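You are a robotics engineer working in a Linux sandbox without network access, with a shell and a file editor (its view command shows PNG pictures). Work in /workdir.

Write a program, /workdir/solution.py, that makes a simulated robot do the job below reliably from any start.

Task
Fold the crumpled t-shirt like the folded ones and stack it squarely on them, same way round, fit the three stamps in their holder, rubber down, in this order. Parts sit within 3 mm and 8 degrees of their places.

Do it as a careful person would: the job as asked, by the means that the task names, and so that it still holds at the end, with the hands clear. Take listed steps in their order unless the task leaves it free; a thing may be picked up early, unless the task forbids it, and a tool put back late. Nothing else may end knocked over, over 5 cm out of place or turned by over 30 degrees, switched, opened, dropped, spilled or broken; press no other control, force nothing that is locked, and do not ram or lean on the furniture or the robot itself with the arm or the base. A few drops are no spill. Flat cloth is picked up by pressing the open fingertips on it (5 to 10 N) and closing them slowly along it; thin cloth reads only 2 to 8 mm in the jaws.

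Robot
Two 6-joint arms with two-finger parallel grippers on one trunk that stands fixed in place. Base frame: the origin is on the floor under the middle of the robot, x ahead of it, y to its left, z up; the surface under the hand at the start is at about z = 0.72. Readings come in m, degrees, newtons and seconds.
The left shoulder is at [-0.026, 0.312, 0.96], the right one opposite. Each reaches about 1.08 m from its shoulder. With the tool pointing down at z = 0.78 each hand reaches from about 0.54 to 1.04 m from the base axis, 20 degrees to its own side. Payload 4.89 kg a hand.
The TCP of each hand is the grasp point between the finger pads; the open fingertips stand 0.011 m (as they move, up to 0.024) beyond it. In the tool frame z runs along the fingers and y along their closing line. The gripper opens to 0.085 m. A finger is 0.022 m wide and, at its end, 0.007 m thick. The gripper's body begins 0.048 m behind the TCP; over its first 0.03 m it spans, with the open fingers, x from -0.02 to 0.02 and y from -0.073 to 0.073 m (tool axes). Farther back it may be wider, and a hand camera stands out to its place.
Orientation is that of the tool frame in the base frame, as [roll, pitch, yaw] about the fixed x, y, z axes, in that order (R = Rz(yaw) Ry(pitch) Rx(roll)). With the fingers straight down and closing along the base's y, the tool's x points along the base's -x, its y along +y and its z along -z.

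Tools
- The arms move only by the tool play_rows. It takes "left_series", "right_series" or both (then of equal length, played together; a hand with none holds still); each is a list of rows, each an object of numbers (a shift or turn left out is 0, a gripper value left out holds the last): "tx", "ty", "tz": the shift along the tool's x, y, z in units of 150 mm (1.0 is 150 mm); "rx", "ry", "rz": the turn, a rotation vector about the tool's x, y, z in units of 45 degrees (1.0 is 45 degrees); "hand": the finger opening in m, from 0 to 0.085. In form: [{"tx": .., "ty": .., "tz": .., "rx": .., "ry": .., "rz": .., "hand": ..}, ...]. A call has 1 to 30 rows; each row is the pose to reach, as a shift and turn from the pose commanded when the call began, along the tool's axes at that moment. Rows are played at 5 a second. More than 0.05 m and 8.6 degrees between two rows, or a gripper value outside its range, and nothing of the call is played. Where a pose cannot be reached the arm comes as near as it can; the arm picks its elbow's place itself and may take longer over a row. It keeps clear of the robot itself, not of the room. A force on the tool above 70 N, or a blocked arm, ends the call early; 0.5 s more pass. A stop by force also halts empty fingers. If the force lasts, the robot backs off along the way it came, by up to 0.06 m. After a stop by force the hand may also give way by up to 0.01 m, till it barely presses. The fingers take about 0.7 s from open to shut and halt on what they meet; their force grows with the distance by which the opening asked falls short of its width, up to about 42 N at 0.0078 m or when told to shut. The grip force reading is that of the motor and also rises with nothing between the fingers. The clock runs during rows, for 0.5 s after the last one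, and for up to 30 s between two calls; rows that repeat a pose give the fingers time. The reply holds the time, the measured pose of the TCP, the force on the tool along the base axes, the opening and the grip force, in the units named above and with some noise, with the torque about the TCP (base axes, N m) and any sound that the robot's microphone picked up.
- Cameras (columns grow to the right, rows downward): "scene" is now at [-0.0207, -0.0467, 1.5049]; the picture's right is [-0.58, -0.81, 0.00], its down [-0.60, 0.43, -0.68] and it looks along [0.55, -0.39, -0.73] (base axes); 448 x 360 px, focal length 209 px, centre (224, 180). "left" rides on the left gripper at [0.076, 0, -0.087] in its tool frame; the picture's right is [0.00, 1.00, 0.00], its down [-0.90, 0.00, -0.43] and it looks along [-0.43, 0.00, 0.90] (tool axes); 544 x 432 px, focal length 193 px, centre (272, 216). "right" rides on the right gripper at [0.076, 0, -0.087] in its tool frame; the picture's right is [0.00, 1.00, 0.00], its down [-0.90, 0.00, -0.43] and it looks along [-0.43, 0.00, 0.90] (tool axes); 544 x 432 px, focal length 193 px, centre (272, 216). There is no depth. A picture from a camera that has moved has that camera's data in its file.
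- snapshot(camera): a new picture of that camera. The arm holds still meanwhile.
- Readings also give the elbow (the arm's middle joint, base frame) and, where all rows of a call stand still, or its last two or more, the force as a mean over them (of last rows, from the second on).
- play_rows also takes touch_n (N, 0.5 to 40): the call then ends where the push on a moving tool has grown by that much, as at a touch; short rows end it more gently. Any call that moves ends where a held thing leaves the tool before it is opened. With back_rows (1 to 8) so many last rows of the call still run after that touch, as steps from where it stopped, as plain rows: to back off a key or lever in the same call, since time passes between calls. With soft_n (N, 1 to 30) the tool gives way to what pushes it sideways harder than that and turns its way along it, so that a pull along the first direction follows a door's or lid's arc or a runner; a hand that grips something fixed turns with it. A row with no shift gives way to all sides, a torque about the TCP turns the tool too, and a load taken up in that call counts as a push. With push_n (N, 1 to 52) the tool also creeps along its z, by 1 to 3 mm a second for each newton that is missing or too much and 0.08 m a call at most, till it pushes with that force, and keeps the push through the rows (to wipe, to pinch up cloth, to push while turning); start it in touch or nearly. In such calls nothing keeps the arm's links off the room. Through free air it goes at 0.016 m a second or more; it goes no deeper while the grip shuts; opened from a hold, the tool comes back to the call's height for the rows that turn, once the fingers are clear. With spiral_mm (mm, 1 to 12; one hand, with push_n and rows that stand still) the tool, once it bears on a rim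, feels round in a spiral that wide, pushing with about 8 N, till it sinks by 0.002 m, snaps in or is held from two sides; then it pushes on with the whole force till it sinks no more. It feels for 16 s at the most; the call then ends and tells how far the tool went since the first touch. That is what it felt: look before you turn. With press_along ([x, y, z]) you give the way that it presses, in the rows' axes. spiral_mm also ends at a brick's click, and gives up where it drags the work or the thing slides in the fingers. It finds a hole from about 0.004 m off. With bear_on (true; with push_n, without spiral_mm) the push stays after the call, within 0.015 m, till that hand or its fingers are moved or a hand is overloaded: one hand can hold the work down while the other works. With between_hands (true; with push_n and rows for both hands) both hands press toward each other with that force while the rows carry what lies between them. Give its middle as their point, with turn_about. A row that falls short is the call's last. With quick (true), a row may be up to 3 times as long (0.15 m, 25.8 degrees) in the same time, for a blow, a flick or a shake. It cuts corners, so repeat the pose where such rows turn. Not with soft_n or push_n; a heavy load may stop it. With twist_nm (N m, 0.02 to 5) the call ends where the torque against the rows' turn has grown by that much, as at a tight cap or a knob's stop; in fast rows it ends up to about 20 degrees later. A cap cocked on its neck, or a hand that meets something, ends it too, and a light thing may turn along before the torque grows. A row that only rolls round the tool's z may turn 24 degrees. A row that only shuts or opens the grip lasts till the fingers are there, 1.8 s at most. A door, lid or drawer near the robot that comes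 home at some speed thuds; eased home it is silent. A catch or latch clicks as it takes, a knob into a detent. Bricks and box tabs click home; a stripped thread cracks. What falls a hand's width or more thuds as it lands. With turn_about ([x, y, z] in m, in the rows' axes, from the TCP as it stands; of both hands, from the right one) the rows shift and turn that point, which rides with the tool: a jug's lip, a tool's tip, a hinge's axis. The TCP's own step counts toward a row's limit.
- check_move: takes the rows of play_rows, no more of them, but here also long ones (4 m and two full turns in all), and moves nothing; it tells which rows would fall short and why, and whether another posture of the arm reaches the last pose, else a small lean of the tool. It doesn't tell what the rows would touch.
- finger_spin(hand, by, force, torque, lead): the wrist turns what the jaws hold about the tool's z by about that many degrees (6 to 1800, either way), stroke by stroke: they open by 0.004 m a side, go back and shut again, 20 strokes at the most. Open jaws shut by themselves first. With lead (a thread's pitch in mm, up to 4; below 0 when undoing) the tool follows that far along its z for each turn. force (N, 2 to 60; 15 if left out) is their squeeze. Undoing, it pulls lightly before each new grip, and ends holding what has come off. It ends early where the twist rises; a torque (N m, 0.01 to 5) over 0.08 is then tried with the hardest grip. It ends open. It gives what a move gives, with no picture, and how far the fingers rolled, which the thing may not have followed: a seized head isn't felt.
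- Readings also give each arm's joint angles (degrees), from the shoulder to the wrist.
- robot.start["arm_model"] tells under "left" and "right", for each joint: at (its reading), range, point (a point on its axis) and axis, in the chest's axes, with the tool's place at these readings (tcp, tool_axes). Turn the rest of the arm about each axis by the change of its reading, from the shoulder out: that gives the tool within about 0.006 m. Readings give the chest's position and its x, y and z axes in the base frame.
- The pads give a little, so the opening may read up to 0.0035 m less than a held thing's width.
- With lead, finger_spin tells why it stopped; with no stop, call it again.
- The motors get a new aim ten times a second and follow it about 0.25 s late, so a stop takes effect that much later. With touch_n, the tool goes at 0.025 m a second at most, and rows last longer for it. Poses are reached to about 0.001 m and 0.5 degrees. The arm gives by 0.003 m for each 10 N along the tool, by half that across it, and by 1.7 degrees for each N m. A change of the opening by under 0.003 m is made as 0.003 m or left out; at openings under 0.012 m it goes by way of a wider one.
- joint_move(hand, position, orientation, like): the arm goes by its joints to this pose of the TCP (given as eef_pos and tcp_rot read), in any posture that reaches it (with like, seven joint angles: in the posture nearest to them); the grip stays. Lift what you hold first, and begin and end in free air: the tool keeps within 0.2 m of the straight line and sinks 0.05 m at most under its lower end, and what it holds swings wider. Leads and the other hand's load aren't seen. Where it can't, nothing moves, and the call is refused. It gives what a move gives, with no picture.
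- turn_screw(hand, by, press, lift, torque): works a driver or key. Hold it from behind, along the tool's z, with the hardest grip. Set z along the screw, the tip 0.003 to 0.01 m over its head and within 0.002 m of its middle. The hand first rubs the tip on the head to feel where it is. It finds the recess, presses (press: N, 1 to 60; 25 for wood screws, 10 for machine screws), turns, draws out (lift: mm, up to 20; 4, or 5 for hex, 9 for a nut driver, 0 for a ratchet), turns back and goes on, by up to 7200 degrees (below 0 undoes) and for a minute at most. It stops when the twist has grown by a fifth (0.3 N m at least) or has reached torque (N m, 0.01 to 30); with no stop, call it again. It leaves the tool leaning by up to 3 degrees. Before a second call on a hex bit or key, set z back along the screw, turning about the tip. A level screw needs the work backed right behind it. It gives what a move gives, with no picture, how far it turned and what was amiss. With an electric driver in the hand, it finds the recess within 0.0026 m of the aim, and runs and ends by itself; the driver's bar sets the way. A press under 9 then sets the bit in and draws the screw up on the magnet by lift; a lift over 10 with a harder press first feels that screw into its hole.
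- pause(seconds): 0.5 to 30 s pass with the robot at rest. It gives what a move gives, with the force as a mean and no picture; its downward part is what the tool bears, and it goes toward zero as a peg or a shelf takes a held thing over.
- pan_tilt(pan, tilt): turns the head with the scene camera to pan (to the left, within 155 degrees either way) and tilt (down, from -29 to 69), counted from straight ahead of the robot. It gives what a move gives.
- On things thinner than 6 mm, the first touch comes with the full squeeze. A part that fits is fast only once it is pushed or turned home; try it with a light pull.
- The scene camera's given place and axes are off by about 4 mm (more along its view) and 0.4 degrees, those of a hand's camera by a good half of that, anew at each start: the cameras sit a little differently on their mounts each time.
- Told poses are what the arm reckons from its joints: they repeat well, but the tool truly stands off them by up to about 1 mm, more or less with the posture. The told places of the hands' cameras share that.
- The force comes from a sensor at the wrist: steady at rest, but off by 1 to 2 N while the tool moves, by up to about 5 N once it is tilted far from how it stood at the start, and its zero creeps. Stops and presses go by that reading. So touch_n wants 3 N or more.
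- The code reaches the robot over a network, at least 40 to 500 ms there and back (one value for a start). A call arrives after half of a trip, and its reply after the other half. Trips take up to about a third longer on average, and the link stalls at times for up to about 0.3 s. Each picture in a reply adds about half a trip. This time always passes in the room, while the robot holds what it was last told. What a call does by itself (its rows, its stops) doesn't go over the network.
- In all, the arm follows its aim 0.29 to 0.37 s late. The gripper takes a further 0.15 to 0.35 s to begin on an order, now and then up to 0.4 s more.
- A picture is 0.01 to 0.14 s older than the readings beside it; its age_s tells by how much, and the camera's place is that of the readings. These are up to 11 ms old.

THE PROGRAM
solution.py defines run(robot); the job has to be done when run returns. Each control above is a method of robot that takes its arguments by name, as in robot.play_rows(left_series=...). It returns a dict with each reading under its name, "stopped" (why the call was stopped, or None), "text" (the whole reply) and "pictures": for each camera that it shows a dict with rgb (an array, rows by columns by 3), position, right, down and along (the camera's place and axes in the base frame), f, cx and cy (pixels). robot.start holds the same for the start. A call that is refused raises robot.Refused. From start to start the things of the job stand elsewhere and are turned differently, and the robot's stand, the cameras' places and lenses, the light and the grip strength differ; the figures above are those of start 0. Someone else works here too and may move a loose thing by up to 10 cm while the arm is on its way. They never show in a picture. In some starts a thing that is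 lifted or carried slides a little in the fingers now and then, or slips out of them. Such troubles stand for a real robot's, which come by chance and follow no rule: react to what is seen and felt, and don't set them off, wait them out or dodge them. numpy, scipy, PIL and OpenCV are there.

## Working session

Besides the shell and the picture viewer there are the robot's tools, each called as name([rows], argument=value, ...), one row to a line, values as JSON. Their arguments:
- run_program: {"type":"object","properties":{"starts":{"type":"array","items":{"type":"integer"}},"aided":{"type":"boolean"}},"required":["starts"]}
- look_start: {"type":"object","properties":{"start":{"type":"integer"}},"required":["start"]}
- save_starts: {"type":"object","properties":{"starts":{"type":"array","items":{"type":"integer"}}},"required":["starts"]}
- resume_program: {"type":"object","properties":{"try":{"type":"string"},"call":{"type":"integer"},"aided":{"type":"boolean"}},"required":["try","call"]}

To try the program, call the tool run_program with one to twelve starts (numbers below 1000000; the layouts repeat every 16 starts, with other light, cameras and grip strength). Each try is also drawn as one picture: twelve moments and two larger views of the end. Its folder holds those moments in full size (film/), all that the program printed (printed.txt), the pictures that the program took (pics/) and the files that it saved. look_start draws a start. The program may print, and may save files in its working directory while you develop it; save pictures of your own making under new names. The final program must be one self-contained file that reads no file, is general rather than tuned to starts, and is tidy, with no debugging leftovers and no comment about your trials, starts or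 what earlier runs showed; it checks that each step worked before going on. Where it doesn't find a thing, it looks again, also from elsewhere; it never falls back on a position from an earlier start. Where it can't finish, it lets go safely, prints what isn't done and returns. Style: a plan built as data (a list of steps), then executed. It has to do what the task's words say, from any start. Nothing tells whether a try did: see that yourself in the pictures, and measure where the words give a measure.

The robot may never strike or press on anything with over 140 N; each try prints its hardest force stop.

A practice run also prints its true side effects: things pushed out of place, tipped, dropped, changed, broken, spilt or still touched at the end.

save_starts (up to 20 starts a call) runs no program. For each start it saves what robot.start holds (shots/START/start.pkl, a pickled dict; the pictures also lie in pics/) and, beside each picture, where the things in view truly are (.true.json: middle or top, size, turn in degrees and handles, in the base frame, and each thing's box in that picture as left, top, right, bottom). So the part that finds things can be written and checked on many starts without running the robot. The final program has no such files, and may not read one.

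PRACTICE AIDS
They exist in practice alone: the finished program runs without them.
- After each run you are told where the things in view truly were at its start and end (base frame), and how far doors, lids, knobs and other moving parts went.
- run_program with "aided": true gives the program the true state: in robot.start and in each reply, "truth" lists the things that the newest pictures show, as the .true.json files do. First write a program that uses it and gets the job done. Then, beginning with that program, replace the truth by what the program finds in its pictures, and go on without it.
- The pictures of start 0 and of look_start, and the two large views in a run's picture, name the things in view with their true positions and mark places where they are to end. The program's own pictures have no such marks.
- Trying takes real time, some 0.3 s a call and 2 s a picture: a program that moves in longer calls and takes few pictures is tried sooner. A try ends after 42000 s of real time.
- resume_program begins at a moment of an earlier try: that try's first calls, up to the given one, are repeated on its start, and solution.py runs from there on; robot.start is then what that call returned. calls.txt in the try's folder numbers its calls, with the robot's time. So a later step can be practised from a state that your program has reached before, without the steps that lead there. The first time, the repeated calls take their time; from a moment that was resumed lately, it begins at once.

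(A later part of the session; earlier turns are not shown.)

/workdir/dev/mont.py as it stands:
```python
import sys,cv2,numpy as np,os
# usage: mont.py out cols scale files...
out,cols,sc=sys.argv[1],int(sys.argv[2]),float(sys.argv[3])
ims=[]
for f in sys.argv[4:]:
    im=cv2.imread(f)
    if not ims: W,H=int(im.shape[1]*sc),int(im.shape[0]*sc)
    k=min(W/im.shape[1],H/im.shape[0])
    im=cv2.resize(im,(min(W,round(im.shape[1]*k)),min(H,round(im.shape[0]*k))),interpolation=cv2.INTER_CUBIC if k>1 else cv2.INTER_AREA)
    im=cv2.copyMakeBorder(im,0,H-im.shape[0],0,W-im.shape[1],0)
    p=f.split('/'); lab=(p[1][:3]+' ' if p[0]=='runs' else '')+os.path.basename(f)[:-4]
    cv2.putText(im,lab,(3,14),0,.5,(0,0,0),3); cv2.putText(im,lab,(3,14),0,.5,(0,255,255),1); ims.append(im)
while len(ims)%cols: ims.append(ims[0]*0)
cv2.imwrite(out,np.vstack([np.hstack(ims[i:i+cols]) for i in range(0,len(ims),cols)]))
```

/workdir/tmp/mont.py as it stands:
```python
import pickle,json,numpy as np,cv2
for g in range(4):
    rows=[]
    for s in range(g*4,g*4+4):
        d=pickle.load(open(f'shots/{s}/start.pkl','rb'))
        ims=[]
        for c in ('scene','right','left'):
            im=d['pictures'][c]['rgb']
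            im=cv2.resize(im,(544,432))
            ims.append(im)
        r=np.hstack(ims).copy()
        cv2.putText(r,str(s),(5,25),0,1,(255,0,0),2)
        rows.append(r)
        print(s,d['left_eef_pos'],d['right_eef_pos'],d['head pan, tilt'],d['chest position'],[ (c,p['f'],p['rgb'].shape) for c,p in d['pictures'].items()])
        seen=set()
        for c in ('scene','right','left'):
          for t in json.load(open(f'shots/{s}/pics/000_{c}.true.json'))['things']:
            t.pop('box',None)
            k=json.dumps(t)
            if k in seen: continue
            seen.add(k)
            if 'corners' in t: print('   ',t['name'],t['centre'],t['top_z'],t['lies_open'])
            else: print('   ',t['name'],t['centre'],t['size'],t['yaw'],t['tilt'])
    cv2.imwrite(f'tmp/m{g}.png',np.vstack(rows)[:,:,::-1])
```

run_program(starts=[0,1,2,3,4,5,6,7,8,9,10,11], aided=true)

```text
start 0: the program ran to its end; ended at 8 s after 5 calls; force stops 0; side effects: none; picture: runs/004_start0/film.png
truly, at the start (base frame, m): blue t-shirt middle [0.462, -0.886, 0.755], its own corners (two of the hem, then the upper outer ends) [[0.417, -0.899, 0.723], [0.459, -0.899, 0.721], [0.518, -0.95, 0.721], [0.425, -0.788, 0.721]], the middle of its top edge [0.512, -0.863, 0.726], 20% lying open; square stamp middle [0.444, -0.35, 0.736], turned 171.0 degrees; round stamp middle [0.57, -0.093, 0.736], turned -84.0 degrees; oblong stamp middle [0.559, -0.271, 0.736], turned -21.0 degrees; folded blue t-shirt middle [0.376, -0.15, 0.751], turned -89.0 degrees; folded blue t-shirt middle [0.387, -0.157, 0.73], turned -91.0 degrees
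truly, at the end (base frame, m): blue t-shirt middle [0.462, -0.886, 0.755], its own corners (two of the hem, then the upper outer ends) [[0.417, -0.899, 0.723], [0.459, -0.899, 0.721], [0.518, -0.95, 0.721], [0.425, -0.788, 0.721]], the middle of its top edge [0.512, -0.863, 0.726], 20% lying open; square stamp middle [0.444, -0.35, 0.736], turned 171.0 degrees; round stamp middle [0.57, -0.093, 0.736], turned -84.0 degrees; oblong stamp middle [0.559, -0.271, 0.736], turned -21.0 degrees
begin 1798475395.5711305
1 play_rows {} real 11.2 t 4.8 None [] ([0.6199, 0.4989, 1.2506], [0.1, -0.1, 0.1], 0.0851) ([0.6198, -0.5008, 1.2498], [-0.5, -0.2, 0.1], 0.0851)
2 snapshot {'camera': 'right'} real 1.9 t None None ['right']
3 snapshot {'camera': 'left'} real 2.3 t None None ['left']
4 pan_tilt {'pan': 0, 'tilt': 55} real 4.4 t 7.5 None []
5 snapshot {'camera': 'scene'} real 1.8 t None None ['scene']
end 1798475417.1258156

start 1: the program ran to its end; ended at 6 s after 5 calls; force stops 0; side effects: none; picture: runs/004_start1/film.png
truly, at the start (base frame, m): blue t-shirt middle [0.362, -0.058, 0.755], its own corners (two of the hem, then the upper outer ends) [[0.321, -0.079, 0.723], [0.362, -0.072, 0.721], [0.43, -0.11, 0.721], [0.308, 0.031, 0.721]], the middle of its top edge [0.407, -0.027, 0.727], 21% lying open; square stamp middle [0.479, 0.431, 0.736], turned 176.0 degrees; round stamp middle [0.515, 0.659, 0.736], turned -97.0 degrees; oblong stamp middle [0.515, 0.524, 0.736], turned 156.0 degrees; folded blue t-shirt middle [0.333, 0.603, 0.751], turned -89.0 degrees; folded blue t-shirt middle [0.344, 0.596, 0.73], turned -91.0 degrees; gift crate leaflet middle [0.641, -0.33, 0.853], turned 90.0 degrees; short divider middle [0.83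, -0.175, 0.751], turned 180.0 degrees
truly, at the end (base frame, m): blue t-shirt middle [0.362, -0.058, 0.755], its own corners (two of the hem, then the upper outer ends) [[0.321, -0.079, 0.723], [0.362, -0.072, 0.721], [0.43, -0.11, 0.721], [0.308, 0.031, 0.721]], the middle of its top edge [0.407, -0.027, 0.727], 21% lying open; square stamp middle [0.479, 0.431, 0.736], turned 176.0 degrees; round stamp middle [0.515, 0.659, 0.736], turned -97.0 degrees; oblong stamp middle [0.515, 0.524, 0.736], turned 156.0 degrees
begin 1798475349.2360523
1 play_rows {} real 10.5 t 3.4 None [] ([0.6201, 0.4993, 1.25], [0.0, -0.2, 0.4], 0.0851) ([0.6202, -0.5002, 1.2497], [0.3, 0.0, -0.8], 0.0851)
2 snapshot {'camera': 'right'} real 1.5 t None None ['right']
3 snapshot {'camera': 'left'} real 1.5 t None None ['left']
4 pan_tilt {'pan': 0, 'tilt': 55} real 4.2 t 5.2 None []
5 snapshot {'camera': 'scene'} real 2.3 t None None ['scene']
end 1798475369.3109558

start 2: the program ran to its end; ended at 8 s after 5 calls; force stops 0; side effects: none; picture: runs/004_start2/film.png
truly, at the start (base frame, m): blue t-shirt middle [0.385, -0.039, 0.755], its own corners (two of the hem, then the upper outer ends) [[0.339, -0.042, 0.723], [0.379, -0.051, 0.721], [0.426, -0.114, 0.721], [0.372, 0.064, 0.721]], the middle of its top edge [0.439, -0.029, 0.726], 21% lying open; square stamp middle [0.56, 0.57, 0.736], turned -78.0 degrees; round stamp middle [0.568, 0.74, 0.736], turned -101.0 degrees; oblong stamp middle [0.68, 0.457, 0.736], turned 18.0 degrees; gift crate leaflet middle [0.691, -0.28, 0.853], turned 90.0 degrees; folded blue t-shirt middle [0.382, 0.668, 0.751], turned -86.0 degrees
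truly, at the end (base frame, m): blue t-shirt middle [0.385, -0.039, 0.755], its own corners (two of the hem, then the upper outer ends) [[0.339, -0.042, 0.723], [0.379, -0.051, 0.721], [0.426, -0.114, 0.721], [0.372, 0.064, 0.721]], the middle of its top edge [0.439, -0.029, 0.726], 21% lying open; square stamp middle [0.56, 0.57, 0.736], turned -78.0 degrees; round stamp middle [0.568, 0.74, 0.736], turned -101.0 degrees; oblong stamp middle [0.68, 0.457, 0.736], turned 18.0 degrees
begin 1798475348.789137
1 play_rows {} real 14.2 t 4.4 None [] ([0.6198, 0.501, 1.2499], [-0.2, 0.5, 0.2], 0.0852) ([0.6197, -0.4988, 1.25], [-0.6, 0.0, 0.7], 0.0852)
2 snapshot {'camera': 'right'} real 2.1 t None None ['right']
3 snapshot {'camera': 'left'} real 2.8 t None None ['left']
4 pan_tilt {'pan': 0, 'tilt': 55} real 6.4 t 7.1 None []
5 snapshot {'camera': 'scene'} real 1.8 t None None ['scene']
end 1798475376.17566

start 3: the program ran to its end; ended at 8 s after 5 calls; force stops 0; side effects: none; picture: runs/004_start3/film.png
truly, at the start (base frame, m): blue t-shirt middle [0.429, -0.774, 0.755], its own corners (two of the hem, then the upper outer ends) [[0.385, -0.789, 0.723], [0.427, -0.787, 0.721], [0.488, -0.835, 0.721], [0.388, -0.678, 0.721]], the middle of its top edge [0.478, -0.749, 0.727], 21% lying open; square stamp middle [0.573, -0.381, 0.736], turned 99.0 degrees; round stamp middle [0.568, -0.068, 0.736], turned -85.0 degrees; oblong stamp middle [0.571, -0.22, 0.736], turned 106.0 degrees; folded blue t-shirt middle [0.383, -0.147, 0.751], turned -89.0 degrees; folded blue t-shirt middle [0.394, -0.154, 0.73], turned -91.0 degrees
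truly, at the end (base frame, m): blue t-shirt middle [0.429, -0.774, 0.755], its own corners (two of the hem, then the upper outer ends) [[0.385, -0.789, 0.723], [0.427, -0.787, 0.721], [0.488, -0.835, 0.721], [0.388, -0.678, 0.721]], the middle of its top edge [0.478, -0.749, 0.727], 21% lying open; square stamp middle [0.573, -0.381, 0.736], turned 99.0 degrees; round stamp middle [0.568, -0.068, 0.736], turned -85.0 degrees; oblong stamp middle [0.571, -0.22, 0.736], turned 106.0 degrees
begin 1798475399.960313
1 play_rows {} real 9.5 t 3.7 None [] ([0.6201, 0.5007, 1.2498], [-0.7, 0.2, -1.2], 0.0851) ([0.6206, -0.5001, 1.2498], [-0.5, 0.8, 0.0], 0.0851)
2 snapshot {'camera': 'right'} real 2.2 t None None ['right']
3 snapshot {'camera': 'left'} real 2.7 t None None ['left']
4 pan_tilt {'pan': 0, 'tilt': 55} real 4.9 t 6.8 None []
5 snapshot {'camera': 'scene'} real 2.8 t None None ['scene']
end 1798475422.1390352

start 4: the program ran to its end; ended at 7 s after 5 calls; force stops 0; side effects: none; picture: runs/004_start4/film.png
truly, at the start (base frame, m): blue t-shirt middle [0.363, -0.822, 0.755], its own corners (two of the hem, then the upper outer ends) [[0.317, -0.821, 0.723], [0.356, -0.833, 0.721], [0.398, -0.9, 0.721], [0.357, -0.718, 0.721]], the middle of its top edge [0.417, -0.815, 0.726], 21% lying open; square stamp middle [0.486, -0.327, 0.736], turned 167.0 degrees; round stamp middle [0.578, -0.001, 0.736], turned 61.0 degrees; oblong stamp middle [0.574, -0.116, 0.736], turned 7.0 degrees; folded blue t-shirt middle [0.385, -0.129, 0.751], turned -84.0 degrees; folded blue t-shirt middle [0.399, -0.132, 0.73], turned -87.0 degrees
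truly, at the end (base frame, m): blue t-shirt middle [0.363, -0.822, 0.755], its own corners (two of the hem, then the upper outer ends) [[0.317, -0.821, 0.723], [0.356, -0.833, 0.721], [0.398, -0.9, 0.721], [0.357, -0.718, 0.721]], the middle of its top edge [0.417, -0.815, 0.726], 21% lying open; square stamp middle [0.486, -0.327, 0.736], turned 167.0 degrees; round stamp middle [0.578, -0.001, 0.736], turned 61.0 degrees; oblong stamp middle [0.574, -0.116, 0.736], turned 7.0 degrees
begin 1798475349.730204
1 play_rows {} real 11.6 t 3.8 None [] ([0.62, 0.5004, 1.2509], [-0.3, -0.1, -0.1], 0.0852) ([0.6202, -0.4997, 1.25], [-0.9, 0.2, 0.2], 0.0852)
2 snapshot {'camera': 'right'} real 2.2 t None None ['right']
3 snapshot {'camera': 'left'} real 2.4 t None None ['left']
4 pan_tilt {'pan': 0, 'tilt': 55} real 5.2 t 6.5 None []
5 snapshot {'camera': 'scene'} real 2.6 t None None ['scene']
end 1798475373.7889738

start 5: the program ran to its end; ended at 6 s after 5 calls; force stops 0; side effects: none; picture: runs/004_start5/film.png
truly, at the start (base frame, m): blue t-shirt middle [0.376, -0.895, 0.755], its own corners (two of the hem, then the upper outer ends) [[0.33, -0.886, 0.723], [0.367, -0.905, 0.721], [0.397, -0.978, 0.721], [0.388, -0.792, 0.721]], the middle of its top edge [0.431, -0.898, 0.726], 20% lying open; square stamp middle [0.674, -0.326, 0.736], turned 61.0 degrees; round stamp middle [0.574, -0.062, 0.736], turned -96.0 degrees; oblong stamp middle [0.574, -0.209, 0.736], turned 69.0 degrees; folded blue t-shirt middle [0.383, -0.147, 0.751], turned -89.0 degrees; folded blue t-shirt middle [0.394, -0.154, 0.73], turned -91.0 degrees
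truly, at the end (base frame, m): blue t-shirt middle [0.376, -0.895, 0.755], its own corners (two of the hem, then the upper outer ends) [[0.33, -0.886, 0.723], [0.367, -0.905, 0.721], [0.397, -0.978, 0.721], [0.388, -0.792, 0.721]], the middle of its top edge [0.431, -0.898, 0.726], 20% lying open; square stamp middle [0.674, -0.326, 0.736], turned 61.0 degrees; round stamp middle [0.574, -0.062, 0.736], turned -96.0 degrees; oblong stamp middle [0.574, -0.209, 0.736], turned 69.0 degrees
begin 1798475397.9522786
1 play_rows {} real 10.9 t 4.6 None [] ([0.6206, 0.4992, 1.2502], [0.3, 0.4, 0.4], 0.0851) ([0.6196, -0.5005, 1.2496], [-0.7, 0.1, -0.8], 0.0851)
2 snapshot {'camera': 'right'} real 1.0 t None None ['right']
3 snapshot {'camera': 'left'} real 1.2 t None None ['left']
4 pan_tilt {'pan': 0, 'tilt': 55} real 3.6 t 6.2 None []
5 snapshot {'camera': 'scene'} real 1.4 t None None ['scene']
end 1798475416.0386024

start 6: the program ran to its end; ended at 5 s after 5 calls; force stops 0; side effects: none; picture: runs/004_start6/film.png
truly, at the start (base frame, m): blue t-shirt middle [0.852, -0.318, 0.755], its own corners (two of the hem, then the upper outer ends) [[0.816, -0.346, 0.723], [0.854, -0.331, 0.721], [0.928, -0.357, 0.721], [0.783, -0.24, 0.721]], the middle of its top edge [0.891, -0.279, 0.726], 21% lying open; square stamp middle [0.684, 0.273, 0.736], turned -48.0 degrees; round stamp middle [0.445, 0.363, 0.736], turned -51.0 degrees; oblong stamp middle [0.535, 0.168, 0.736], turned -61.0 degrees
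truly, at the end (base frame, m): blue t-shirt middle [0.852, -0.318, 0.755], its own corners (two of the hem, then the upper outer ends) [[0.816, -0.346, 0.723], [0.854, -0.331, 0.721], [0.928, -0.357, 0.721], [0.783, -0.24, 0.721]], the middle of its top edge [0.891, -0.279, 0.726], 21% lying open; square stamp middle [0.684, 0.273, 0.736], turned -48.0 degrees; round stamp middle [0.445, 0.363, 0.736], turned -51.0 degrees; oblong stamp middle [0.535, 0.168, 0.736], turned -61.0 degrees
begin 1798475397.8129368
1 play_rows {} real 8.6 t 3.6 None [] ([0.6199, 0.5, 1.2499], [0.2, -0.1, -0.2], 0.0853) ([0.6198, -0.4995, 1.2502], [-0.2, -0.2, -0.5], 0.0853)
2 snapshot {'camera': 'right'} real 1.5 t None None ['right']
3 snapshot {'camera': 'left'} real 1.1 t None None ['left']
4 pan_tilt {'pan': 0, 'tilt': 55} real 2.6 t 5.0 None []
5 snapshot {'camera': 'scene'} real 1.0 t None None ['scene']
end 1798475412.5525954

start 7: the program ran to its end; ended at 5 s after 5 calls; force stops 0; side effects: none; picture: runs/004_start7/film.png
truly, at the start (base frame, m): blue t-shirt middle [0.39, -0.868, 0.755], its own corners (two of the hem, then the upper outer ends) [[0.344, -0.87, 0.723], [0.384, -0.88, 0.721], [0.43, -0.944, 0.721], [0.378, -0.765, 0.721]], the middle of its top edge [0.444, -0.858, 0.727], 21% lying open; square stamp middle [0.622, -0.387, 0.736], turned -40.0 degrees; round stamp middle [0.566, -0.056, 0.736], turned -93.0 degrees; oblong stamp middle [0.574, -0.142, 0.736], turned 13.0 degrees; folded blue t-shirt middle [0.383, -0.147, 0.751], turned -89.0 degrees; folded blue t-shirt middle [0.394, -0.154, 0.73], turned -91.0 degrees
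truly, at the end (base frame, m): blue t-shirt middle [0.39, -0.868, 0.755], its own corners (two of the hem, then the upper outer ends) [[0.344, -0.87, 0.723], [0.384, -0.88, 0.721], [0.43, -0.944, 0.721], [0.378, -0.765, 0.721]], the middle of its top edge [0.444, -0.858, 0.727], 21% lying open; square stamp middle [0.622, -0.387, 0.736], turned -40.0 degrees; round stamp middle [0.566, -0.056, 0.736], turned -93.0 degrees; oblong stamp middle [0.574, -0.142, 0.736], turned 13.0 degrees
begin 1798475396.5711846
1 play_rows {} real 8.9 t 3.5 None [] ([0.6199, 0.5004, 1.2495], [-0.9, 0.9, 0.3], 0.0853) ([0.6196, -0.4995, 1.2502], [0.4, 0.7, 0.1], 0.0853)
2 snapshot {'camera': 'right'} real 1.1 t None None ['right']
3 snapshot {'camera': 'left'} real 1.5 t None None ['left']
4 pan_tilt {'pan': 0, 'tilt': 55} real 3.3 t 5.2 None []
5 snapshot {'camera': 'scene'} real 1.4 t None None ['scene']
end 1798475412.7789383

start 8: the program ran to its end; ended at 5 s after 5 calls; force stops 0; side effects: none; picture: runs/004_start8/film.png
truly, at the start (base frame, m): blue t-shirt middle [0.392, -0.117, 0.755], its own corners (two of the hem, then the upper outer ends) [[0.348, -0.132, 0.723], [0.39, -0.13, 0.721], [0.451, -0.178, 0.721], [0.351, -0.021, 0.721]], the middle of its top edge [0.441, -0.092, 0.727], 21% lying open; square stamp middle [0.592, 0.339, 0.736], turned -30.0 degrees; round stamp middle [0.564, 0.628, 0.736], turned -96.0 degrees; oblong stamp middle [0.552, 0.505, 0.736], turned -2.0 degrees; folded blue t-shirt middle [0.378, 0.56, 0.751], turned -87.0 degrees; folded blue t-shirt middle [0.39, 0.553, 0.73], turned -90.0 degrees
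truly, at the end (base frame, m): blue t-shirt middle [0.392, -0.117, 0.755], its own corners (two of the hem, then the upper outer ends) [[0.348, -0.132, 0.723], [0.39, -0.13, 0.721], [0.451, -0.178, 0.721], [0.351, -0.021, 0.721]], the middle of its top edge [0.441, -0.092, 0.727], 21% lying open; square stamp middle [0.592, 0.339, 0.736], turned -30.0 degrees; round stamp middle [0.564, 0.628, 0.736], turned -96.0 degrees; oblong stamp middle [0.552, 0.505, 0.736], turned -2.0 degrees
begin 1798475349.3411386
1 play_rows {} real 11.6 t 3.7 None [] ([0.6203, 0.5, 1.2496], [0.4, 0.3, -0.3], 0.0852) ([0.6196, -0.5, 1.2504], [0.2, 0.5, 0.7], 0.0852)
2 snapshot {'camera': 'right'} real 1.4 t None None ['right']
3 snapshot {'camera': 'left'} real 1.2 t None None ['left']
4 pan_tilt {'pan': 0, 'tilt': 55} real 3.5 t 5.2 None []
5 snapshot {'camera': 'scene'} real 1.9 t None None ['scene']
end 1798475368.8486044

start 9: the program ran to its end; ended at 7 s after 5 calls; force stops 0; side effects: none; picture: runs/004_start9/film.png
truly, at the start (base frame, m): blue t-shirt middle [0.364, -0.062, 0.755], its own corners (two of the hem, then the upper outer ends) [[0.318, -0.063, 0.723], [0.358, -0.074, 0.721], [0.402, -0.139, 0.721], [0.355, 0.042, 0.721]], the middle of its top edge [0.418, -0.053, 0.726], 21% lying open; square stamp middle [0.424, 0.517, 0.736], turned -64.0 degrees; round stamp middle [0.523, 0.738, 0.736], turned -113.0 degrees; oblong stamp middle [0.55, 0.418, 0.736], turned 35.0 degrees; folded blue t-shirt middle [0.333, 0.703, 0.751], turned -89.0 degrees; gift crate leaflet middle [0.641, -0.23, 0.853], turned 90.0 degrees
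truly, at the end (base frame, m): blue t-shirt middle [0.364, -0.062, 0.755], its own corners (two of the hem, then the upper outer ends) [[0.318, -0.063, 0.723], [0.358, -0.074, 0.721], [0.402, -0.139, 0.721], [0.355, 0.042, 0.721]], the middle of its top edge [0.418, -0.053, 0.726], 21% lying open; square stamp middle [0.424, 0.517, 0.736], turned -64.0 degrees; round stamp middle [0.523, 0.738, 0.736], turned -113.0 degrees; oblong stamp middle [0.55, 0.418, 0.736], turned 35.0 degrees
begin 1798475345.6616993
1 play_rows {} real 17.1 t 4.7 None [] ([0.6206, 0.5011, 1.2493], [0.3, -0.2, -0.1], 0.0852) ([0.6192, -0.4998, 1.2504], [-0.3, 0.4, 0.4], 0.0852)
2 snapshot {'camera': 'right'} real 1.5 t None None ['right']
3 snapshot {'camera': 'left'} real 1.5 t None None ['left']
4 pan_tilt {'pan': 0, 'tilt': 55} real 4.4 t 6.4 None []
5 snapshot {'camera': 'scene'} real 1.8 t None None ['scene']
end 1798475372.0182278

start 10: the program ran to its end; ended at 7 s after 5 calls; force stops 0; side effects: none; picture: runs/004_start10/film.png
truly, at the start (base frame, m): blue t-shirt middle [0.344, -0.027, 0.755], its own corners (two of the hem, then the upper outer ends) [[0.298, -0.021, 0.723], [0.336, -0.037, 0.721], [0.371, -0.108, 0.721], [0.35, 0.078, 0.721]], the middle of its top edge [0.399, -0.026, 0.726], 21% lying open; square stamp middle [0.608, 0.462, 0.736], turned 132.0 degrees; round stamp middle [0.467, 0.739, 0.736], turned -77.0 degrees; oblong stamp middle [0.465, 0.614, 0.736], turned -21.0 degrees; short divider middle [0.78, -0.125, 0.751], turned 180.0 degrees; gift crate leaflet middle [0.591, -0.28, 0.853], turned 90.0 degrees; short divider middle [0.78, -0.185, 0.751], turned 180.0 degrees; folded blue t-shirt middle [0.283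, 0.653, 0.751], turned -89.0 degrees; red towel middle [0.874, 0.144, 0.745], its own corners [[0.903, 0.137, 0.724], [0.836, 0.209, 0.724], [0.862, 0.068, 0.759], [0.931, 0.014, 0.724]], 23% lying open; folded blue t-shirt middle [0.294, 0.646, 0.73], turned -91.0 degrees; greeting board middle [0.89, -0.155, 0.768], turned 90.0 degrees
truly, at the end (base frame, m): blue t-shirt middle [0.344, -0.027, 0.755], its own corners (two of the hem, then the upper outer ends) [[0.298, -0.021, 0.723], [0.336, -0.037, 0.721], [0.371, -0.108, 0.721], [0.35, 0.078, 0.721]], the middle of its top edge [0.399, -0.026, 0.726], 21% lying open; square stamp middle [0.608, 0.462, 0.736], turned 132.0 degrees; round stamp middle [0.467, 0.739, 0.736], turned -77.0 degrees; oblong stamp middle [0.465, 0.614, 0.736], turned -21.0 degrees
begin 1798475403.0244112
1 play_rows {} real 11.8 t 4.5 None [] ([0.621, 0.5017, 1.2496], [0.5, -0.6, 0.0], 0.0852) ([0.6195, -0.4997, 1.2502], [-0.6, -0.2, -0.8], 0.0852)
2 snapshot {'camera': 'right'} real 1.6 t None None ['right']
3 snapshot {'camera': 'left'} real 1.7 t None None ['left']
4 pan_tilt {'pan': 0, 'tilt': 55} real 4.2 t 6.8 None []
5 snapshot {'camera': 'scene'} real 1.4 t None None ['scene']
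end 1798475423.6392093

start 11: the program ran to its end; ended at 8 s after 5 calls; force stops 0; side effects: none; picture: runs/004_start11/film.png
truly, at the start (base frame, m): blue t-shirt middle [0.424, -0.176, 0.755], its own corners (two of the hem, then the upper outer ends) [[0.379, -0.186, 0.723], [0.421, -0.189, 0.721], [0.477, -0.243, 0.721], [0.394, -0.076, 0.721]], the middle of its top edge [0.476, -0.156, 0.726], 21% lying open; square stamp middle [0.606, 0.388, 0.736], turned -104.0 degrees; round stamp middle [0.565, 0.624, 0.736], turned -83.0 degrees; oblong stamp middle [0.572, 0.698, 0.736], turned 159.0 degrees; folded blue t-shirt middle [0.38, 0.557, 0.751], turned -90.0 degrees; folded blue t-shirt middle [0.391, 0.549, 0.73], turned -92.0 degrees
truly, at the end (base frame, m): blue t-shirt middle [0.424, -0.176, 0.755], its own corners (two of the hem, then the upper outer ends) [[0.379, -0.186, 0.723], [0.421, -0.189, 0.721], [0.477, -0.243, 0.721], [0.394, -0.076, 0.721]], the middle of its top edge [0.476, -0.156, 0.726], 21% lying open; square stamp middle [0.606, 0.388, 0.736], turned -104.0 degrees; round stamp middle [0.565, 0.624, 0.736], turned -83.0 degrees; oblong stamp middle [0.572, 0.698, 0.736], turned 159.0 degrees
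begin 1798475349.423111
1 play_rows {} real 14.2 t 4.7 None [] ([0.6194, 0.5013, 1.2502], [-0.4, 0.1, -0.6], 0.0853) ([0.6197, -0.4988, 1.2503], [-0.3, 0.4, -0.8], 0.0853)
2 snapshot {'camera': 'right'} real 2.2 t None None ['right']
3 snapshot {'camera': 'left'} real 3.0 t None None ['left']
4 pan_tilt {'pan': 0, 'tilt': 55} real 5.1 t 7.3 None []
5 snapshot {'camera': 'scene'} real 2.1 t None None ['scene']
end 1798475375.9458408
```

```bash
cd /workdir; for d in runs/*_start*; do [ -f $d/printed.txt ] && echo $d $(grep -E "^(begin|end)" $d/printed.txt | cut -d. -f1) $(grep -o "real [0-9.]*" $d/printed.txt| cut -c6-); done
```

```text
runs/003_start1 5.5 1.6 1.3 3.4 21.1 7.5 81.6 4.5 89.6 5.9 5.9 7.0 36.9
runs/004_start0 begin 1798475395 end 1798475417 11.2 1.9 2.3 4.4 1.8
runs/004_start1 begin 1798475349 end 1798475369 10.5 1.5 1.5 4.2 2.3
runs/004_start10 begin 1798475403 end 1798475423 11.8 1.6 1.7 4.2 1.4
runs/004_start11 begin 1798475349 end 1798475375 14.2 2.2 3.0 5.1 2.1
runs/004_start2 begin 1798475348 end 1798475376 14.2 2.1 2.8 6.4 1.8
runs/004_start3 begin 1798475399 end 1798475422 9.5 2.2 2.7 4.9 2.8
runs/004_start4 begin 1798475349 end 1798475373 11.6 2.2 2.4 5.2 2.6
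runs/004_start5 begin 1798475397 end 1798475416 10.9 1.0 1.2 3.6 1.4
runs/004_start6 begin 1798475397 end 1798475412 8.6 1.5 1.1 2.6 1.0
runs/004_start7 begin 1798475396 end 1798475412 8.9 1.1 1.5 3.3 1.4
runs/004_start8 begin 1798475349 end 1798475368 11.6 1.4 1.2 3.5 1.9
runs/004_start9 begin 1798475345 end 1798475372 17.1 1.5 1.5 4.4 1.8
```

```bash
cd /workdir
cat > tmp/maps.py <<'E'
import cv2,json,glob,numpy as np
def load(f):
    p={k:np.array(v) for k,v in json.load(open(f[:-4]+'.json')).items()}; p['rgb']=cv2.imread(f)[:,:,::-1]; return p
def ortho(p,X,Y,z=.72):
    d=np.stack([X,Y,X*0+z],-1)-p['position']; w=d@p['along']; w=np.where(w>.01,w,1e-6)
    u=p['cx']+p['f']*(d@p['right'])/w-.5; v=p['cy']+p['f']*(d@p['down'])/w-.5
    return cv2.remap(p['rgb'],u.astype('f4'),v.astype('f4'),cv2.INTER_LINEAR)
res=.004
X,Y=np.meshgrid(np.arange(1.4,-.1,-res),np.arange(1.2,-1.3,-res),indexing='ij')
rows=[]
for s in (1,0,6):
    r=[]
    for f in sorted(glob.glob(f'runs/004_start{s}/pics/*.png'))[3:]:
        im=ortho(load(f),X,Y).copy()
        for y in (.42,-.42): cv2.circle(im,(int((1.2-y)/res),int((1.4-.06)/res)),int(.91/res),(255,0,0),1)
        for x in np.arange(0,1.4,.2):
            for y in np.arange(-1.2,1.2,.2): cv2.circle(im,(int((1.2-y)/res),int((1.4-x)/res)),2 if abs(y)<.01 else 1,(255,0,255),-1)
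        r.append(im)
    rows.append(np.hstack(r))
cv2.imwrite('tmp/a.png',np.vstack(rows)[:,:,::-1])
E
python3 tmp/maps.py
```

```text
(no output)
```

View /workdir/tmp/a.png

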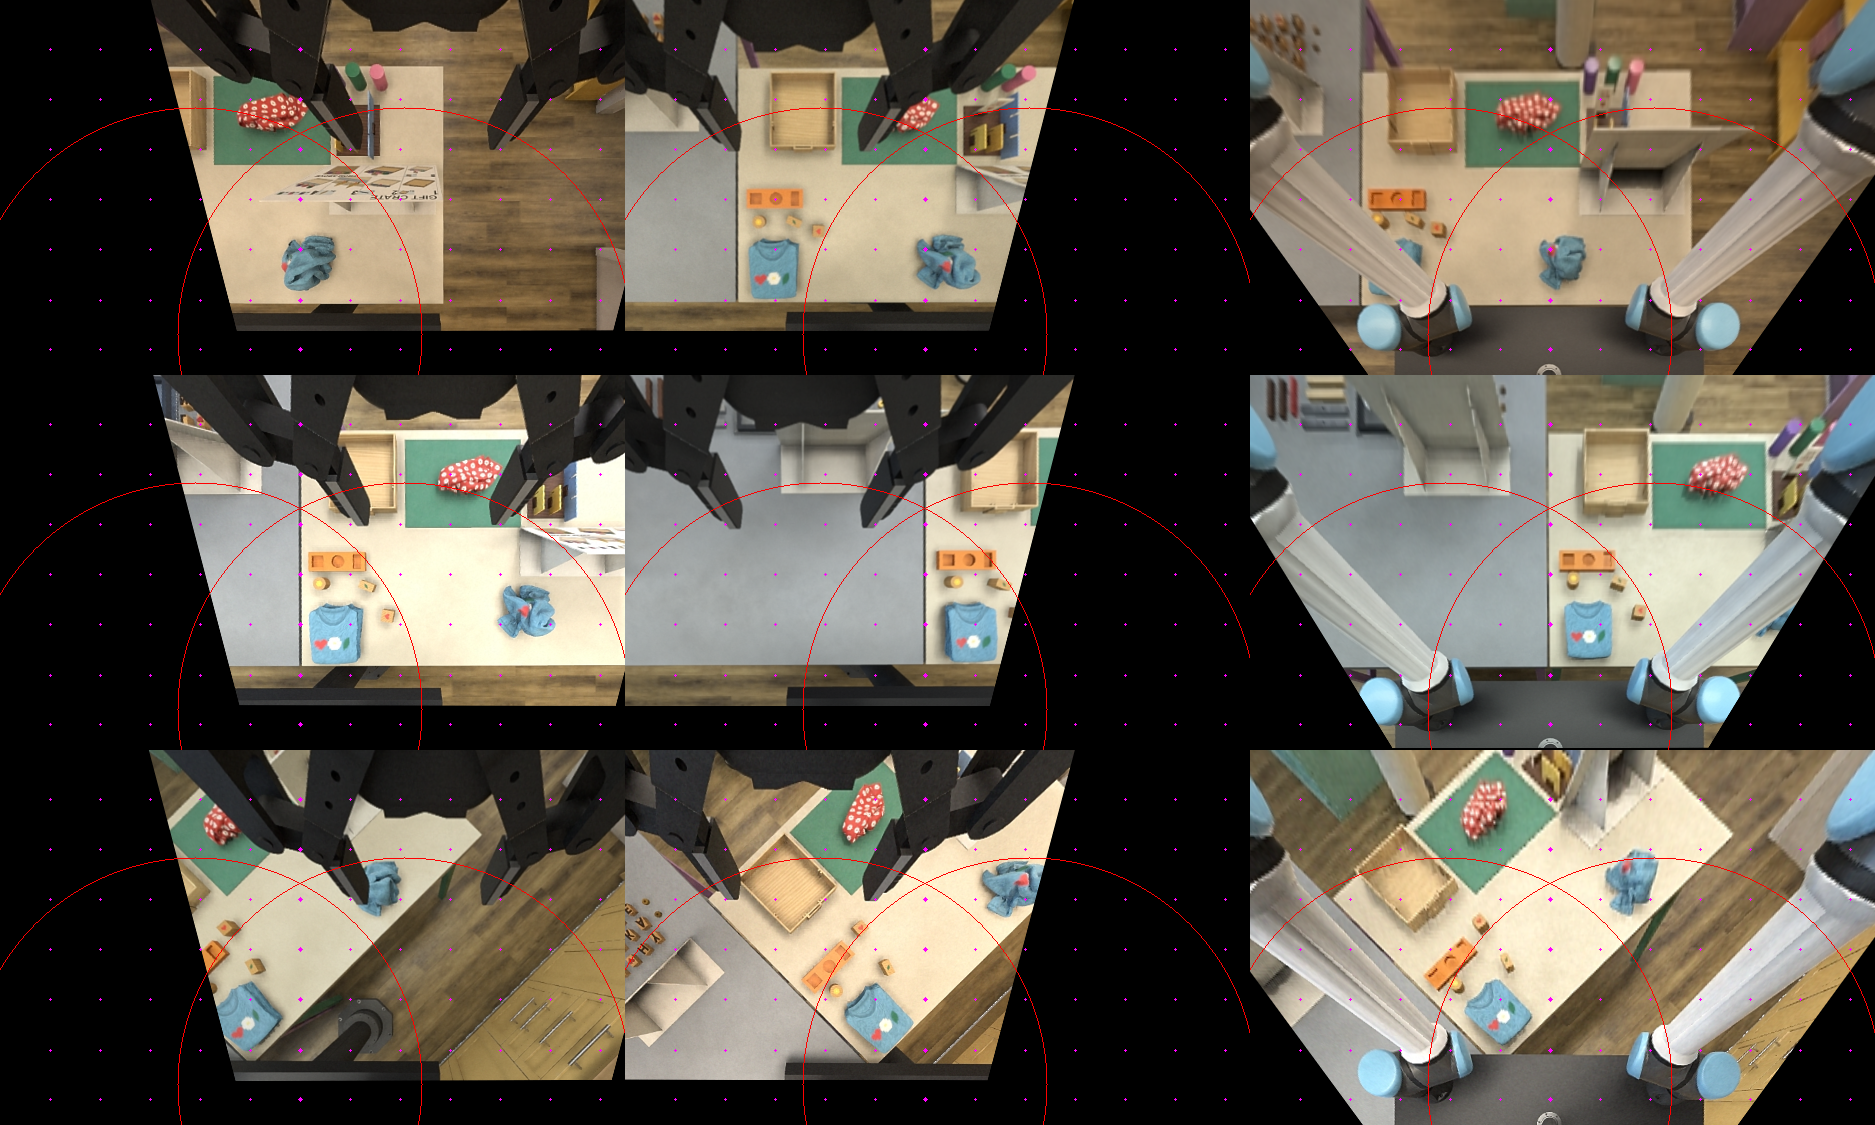

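```bash
cd /workdir; cat > dev/lib0.py <<'E'
import time, json, pickle
import numpy as np, cv2
from scipy.spatial.transform import Rotation as Rot
LOG=open('log.txt','w')
def log(*a): print(*a,file=LOG,flush=True)
A=lambda *a: np.array(a,float)
def unit(v): return np.array(v,float)/np.linalg.norm(v)
def down(yaw=0.0):
    return Rot.from_euler('z',yaw,degrees=True).as_matrix()@np.diag([-1.,1,-1])
def rot(axis,deg):
    return Rot.from_rotvec(unit(axis)*np.radians(deg)).as_matrix()
def tip(g): return .011+.94*(np.sqrt(.05715**2-(g/2-.005)**2)-.0431)
HEAPS={0:(.462,-.886),1:(.362,-.058),2:(.385,-.039),3:(.429,-.774),4:(.363,-.822),5:(.376,-.895),6:(.852,-.318),7:(.39,-.868),8:(.392,-.117),9:(.364,-.062),10:(.344,-.027),11:(.424,-.176),12:(.462,-.009),13:(.355,-.019),14:(.41,-.075),15:(.326,-.047)}
class Bot:
    def __init__(s,robot):
        s.r=robot; s.last=robot.start; s.cmd={}; s.t0=time.time(); s.n=0
        s.truth=robot.start.get('truth',[])
        for h in ('left','right'): s.sync(h)
    def layout(s):
        c=s.shirt()['centre'][:2]; return min(HEAPS,key=lambda k:np.linalg.norm(A(*HEAPS[k])-c))
    def pos(s,h): return np.array(s.last[h+'_eef_pos'])
    def R(s,h): return Rot.from_euler('xyz',s.last[h+'_tcp_rot'],degrees=True).as_matrix()
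    def sync(s,h): s.cmd[h]=(s.pos(h),s.R(h))
    def call(s,name,**k):
        t=time.time(); r=getattr(s.r,name)(**k); s.n+=1
        if 'left_eef_pos' in r: s.last=r
        if any(x['name']=='blue t-shirt' for x in r.get('truth',[])): s.truth=r['truth']
        log(s.n,name,{a:(b if 'series' not in a else len(b)) for a,b in k.items()},'real %.0f'%(time.time()-t),'t',r.get('t'),r.get('stopped'),
              *[(h[0],r.get(h+'_eef_pos'),r.get(h+'_contact_force'),r.get(h+'_finger_gap'),r.get(h+'_grasp_force')) for h in ('left','right') if h+'_series' in k])
        extra=[l for l in r['text'].split('\n') if not l.startswith(('t:','left_','right_','chest','head','left joints','right joints'))]
        if extra and name!='snapshot': log('     ',extra)
        return r
    def shirt(s):
        for t in s.truth:
            if t['name']=='blue t-shirt': return t
    def tell(s):
        t=s.shirt(); log('  SHIRT',t['own_corners'],t['neck'],t['lies_open'],t['top_z'])
    def snap(s,c):
        return s.call('snapshot',camera=c)['pictures'][c]
    def play(s,paths,**k):
        n=max(len(p) for p in paths.values())
        for i in range(0,n,30):
            kw={}
            for h,p in paths.items():
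                p=(p+[p[-1]]*n)[:n][i:i+30]
                p0,R0=s.cmd[h]; rows=[]
                for q,R,g in p:
                    d=R0.T@(q-p0)/.15; w=np.degrees(Rot.from_matrix(R0.T@R).as_rotvec())/45
                    row=dict(tx=d[0],ty=d[1],tz=d[2],rx=w[0],ry=w[1],rz=w[2])
                    if g is not None: row['hand']=g
                    rows.append({a:float(b) for a,b in row.items()})
                kw[h+'_series']=rows; s.cmd[h]=(np.array(p[-1][0]),p[-1][1])
            r=s.call('play_rows',**kw,**k)
            for h in paths:
                if r['stopped'] or 'push_n' in k or np.linalg.norm(s.pos(h)-s.cmd[h][0])>.015: log('   sync',h,s.cmd[h][0].round(4)); s.sync(h)
            if r['stopped']: break
        return r
    def steps(s,a,b,v,w=8):
        return max(1,int(np.ceil(max(np.linalg.norm(b[0]-a[0])/v,np.degrees(Rot.from_matrix(a[1].T@b[1]).magnitude())/w))))
    def line(s,a,b,n,g=None):
        w=Rot.from_matrix(a[1].T@b[1]).as_rotvec()
        return [(a[0]+(b[0]-a[0])*u,a[1]@Rot.from_rotvec(w*u).as_matrix(),g) for u in np.arange(1,n+1)/n]
    def go(s,*legs,**opts):
        """legs: dict(left=(p,R), right=(p,R), v=, g=, gl=, gr=)"""
        hs=[h for h in ('left','right') if any(h in l for l in legs)]
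        cur={h:s.cmd[h] for h in hs}; paths={h:[] for h in hs}; quick=False
        for l in legs:
            v=l.get('v',.045); quick|=v>.05
            to={h:((np.array(l[h][0],float),cur[h][1] if l[h][1] is None else l[h][1]) if h in l else cur[h]) for h in hs}
            n=max(s.steps(cur[h],to[h],v,20 if v>.05 else 8) for h in hs)
            for h in hs: paths[h]+=s.line(cur[h],to[h],n,l.get('g'+h[0],l.get('g')))
            cur=to
        if quick: opts['quick']=True
        return s.play(paths,**opts)
    def grip(s,hs,gs,**k):
        return s.play({h:[(*s.cmd[h],float(g)) for g in gs] for h in hs},**k)
E
cat > dev/e3.py <<'E'
def yaw_for(d):
    a=np.degrees(np.arctan2(d[1],d[0]))-90
    return (a+90)%180-90
def pinch(b,h,xy,d,g,push):
    R=down(yaw_for(d)); z=.72+tip(g)
    b.go({h:([*xy,.86],R),'v':.1,'g'+h[0]:g},{h:([*xy,z+.015],R)},{h:([*xy,z+(.004 if push else .001)],R),'v':.008})
    if push: b.grip([h],[g,g]+list(np.linspace(g,0,5)[1:]),push_n=7)
    else:
        b.play({h:[(A(*xy,.72+tip(x)+.0005),R,x) for x in np.linspace(g,0,5)[1:]]})
def run(robot):
    b=Bot(robot); L=b.layout()
    along,inset,g,push={1:(0,.02,.04,1),2:(1,.005,.05,1),8:(0,.02,.04,0),12:(1,.005,.05,0),14:(0,.015,.07,1),11:(1,.03,.03,1)}[L]
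    t=b.shirt(); c=A(*t['centre'][:2]); k=A(*t['own_corners'][3][:2]); d=unit(c-k)
    edge={1:.19,2:.24,8:.24,12:.24,14:.19,11:.24}[L]; x0=edge+.17; y0={1:0,2:.05,8:-.05,12:.05,14:-.02,11:-.05}[L]
    b.call('pan_tilt',pan=0,tilt=50)
    b.go(dict(right=([.42,-.42,1.15],rot([1,0,0],70)@down(-90)),left=([.36,.25,1.0],None),v=.1))
    pinch(b,'left',k+d*inset,d if along else A(-d[1],d[0]),g,push)
    b.snap('left')
    b.go(dict(left=(b.pos('left')+[0,0,.1],None)),dict(left=([x0,y0-.05,1.42],None),v=.08))
    b.snap('right'); b.snap('scene'); b.snap('left'); b.tell()
    cs=np.array(b.shirt()['own_corners']); hang=1.42-cs[:,2].min(); log('hang',hang)
    ya=y0-.28
    b.go(dict(left=([x0,ya,.72+hang+.02],None),right=([.40,-.65,1.15],down(0)),v=.07),dict(left=([x0,ya+hang*.95,.82],None),v=.07))
    b.snap('scene'); b.tell()
    b.go(dict(right=([x0+.05,ya+.05,1.1],None),v=.1))
    b.snap('right')
    cs=np.array(b.shirt()['own_corners'])[:,:2]; P=b.pos('left')[:2]
    k=cs[np.argmax(np.linalg.norm(cs-P,axis=1))]; d=unit(P-k)
    pinch(b,'right',k+d*inset,d if along else A(-d[1],d[0]),g,push)
    b.snap('right')
    w=np.linalg.norm(b.pos('left')-b.pos('right')); ym=y0+.05
    b.go(dict(left=([x0,ym+w/2,1.15],None),right=([x0,ym-w/2,1.15],None),v=.07))
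    b.go(dict(left=([x0,ym+w/2+.1,1.15],None),right=([x0,ym-w/2-.1,1.15],None),v=.01),touch_n=4)
    b.snap('scene'); b.snap('right'); b.snap('left'); b.tell()
    l,r=b.pos('left'),b.pos('right'); l[1]-=.005; r[1]+=.005
    at=lambda x,z,v: dict(left=([x,l[1],z],None),right=([x,r[1],z],None),v=v)
    b.go(at(edge+.3,1.08,.06),at(edge+.05,.77,.06))
    b.grip(['left','right'],[.05])
    b.go(at(edge+.05,.9,.06),dict(left=([.45,.45,1.15],down()),right=([.5,-.3,1.15],down()),v=.1))
    b.snap('scene'); b.snap('right'); b.tell()
E
cat dev/lib0.py dev/e3.py > solution.py
```

```text
(no output)
```

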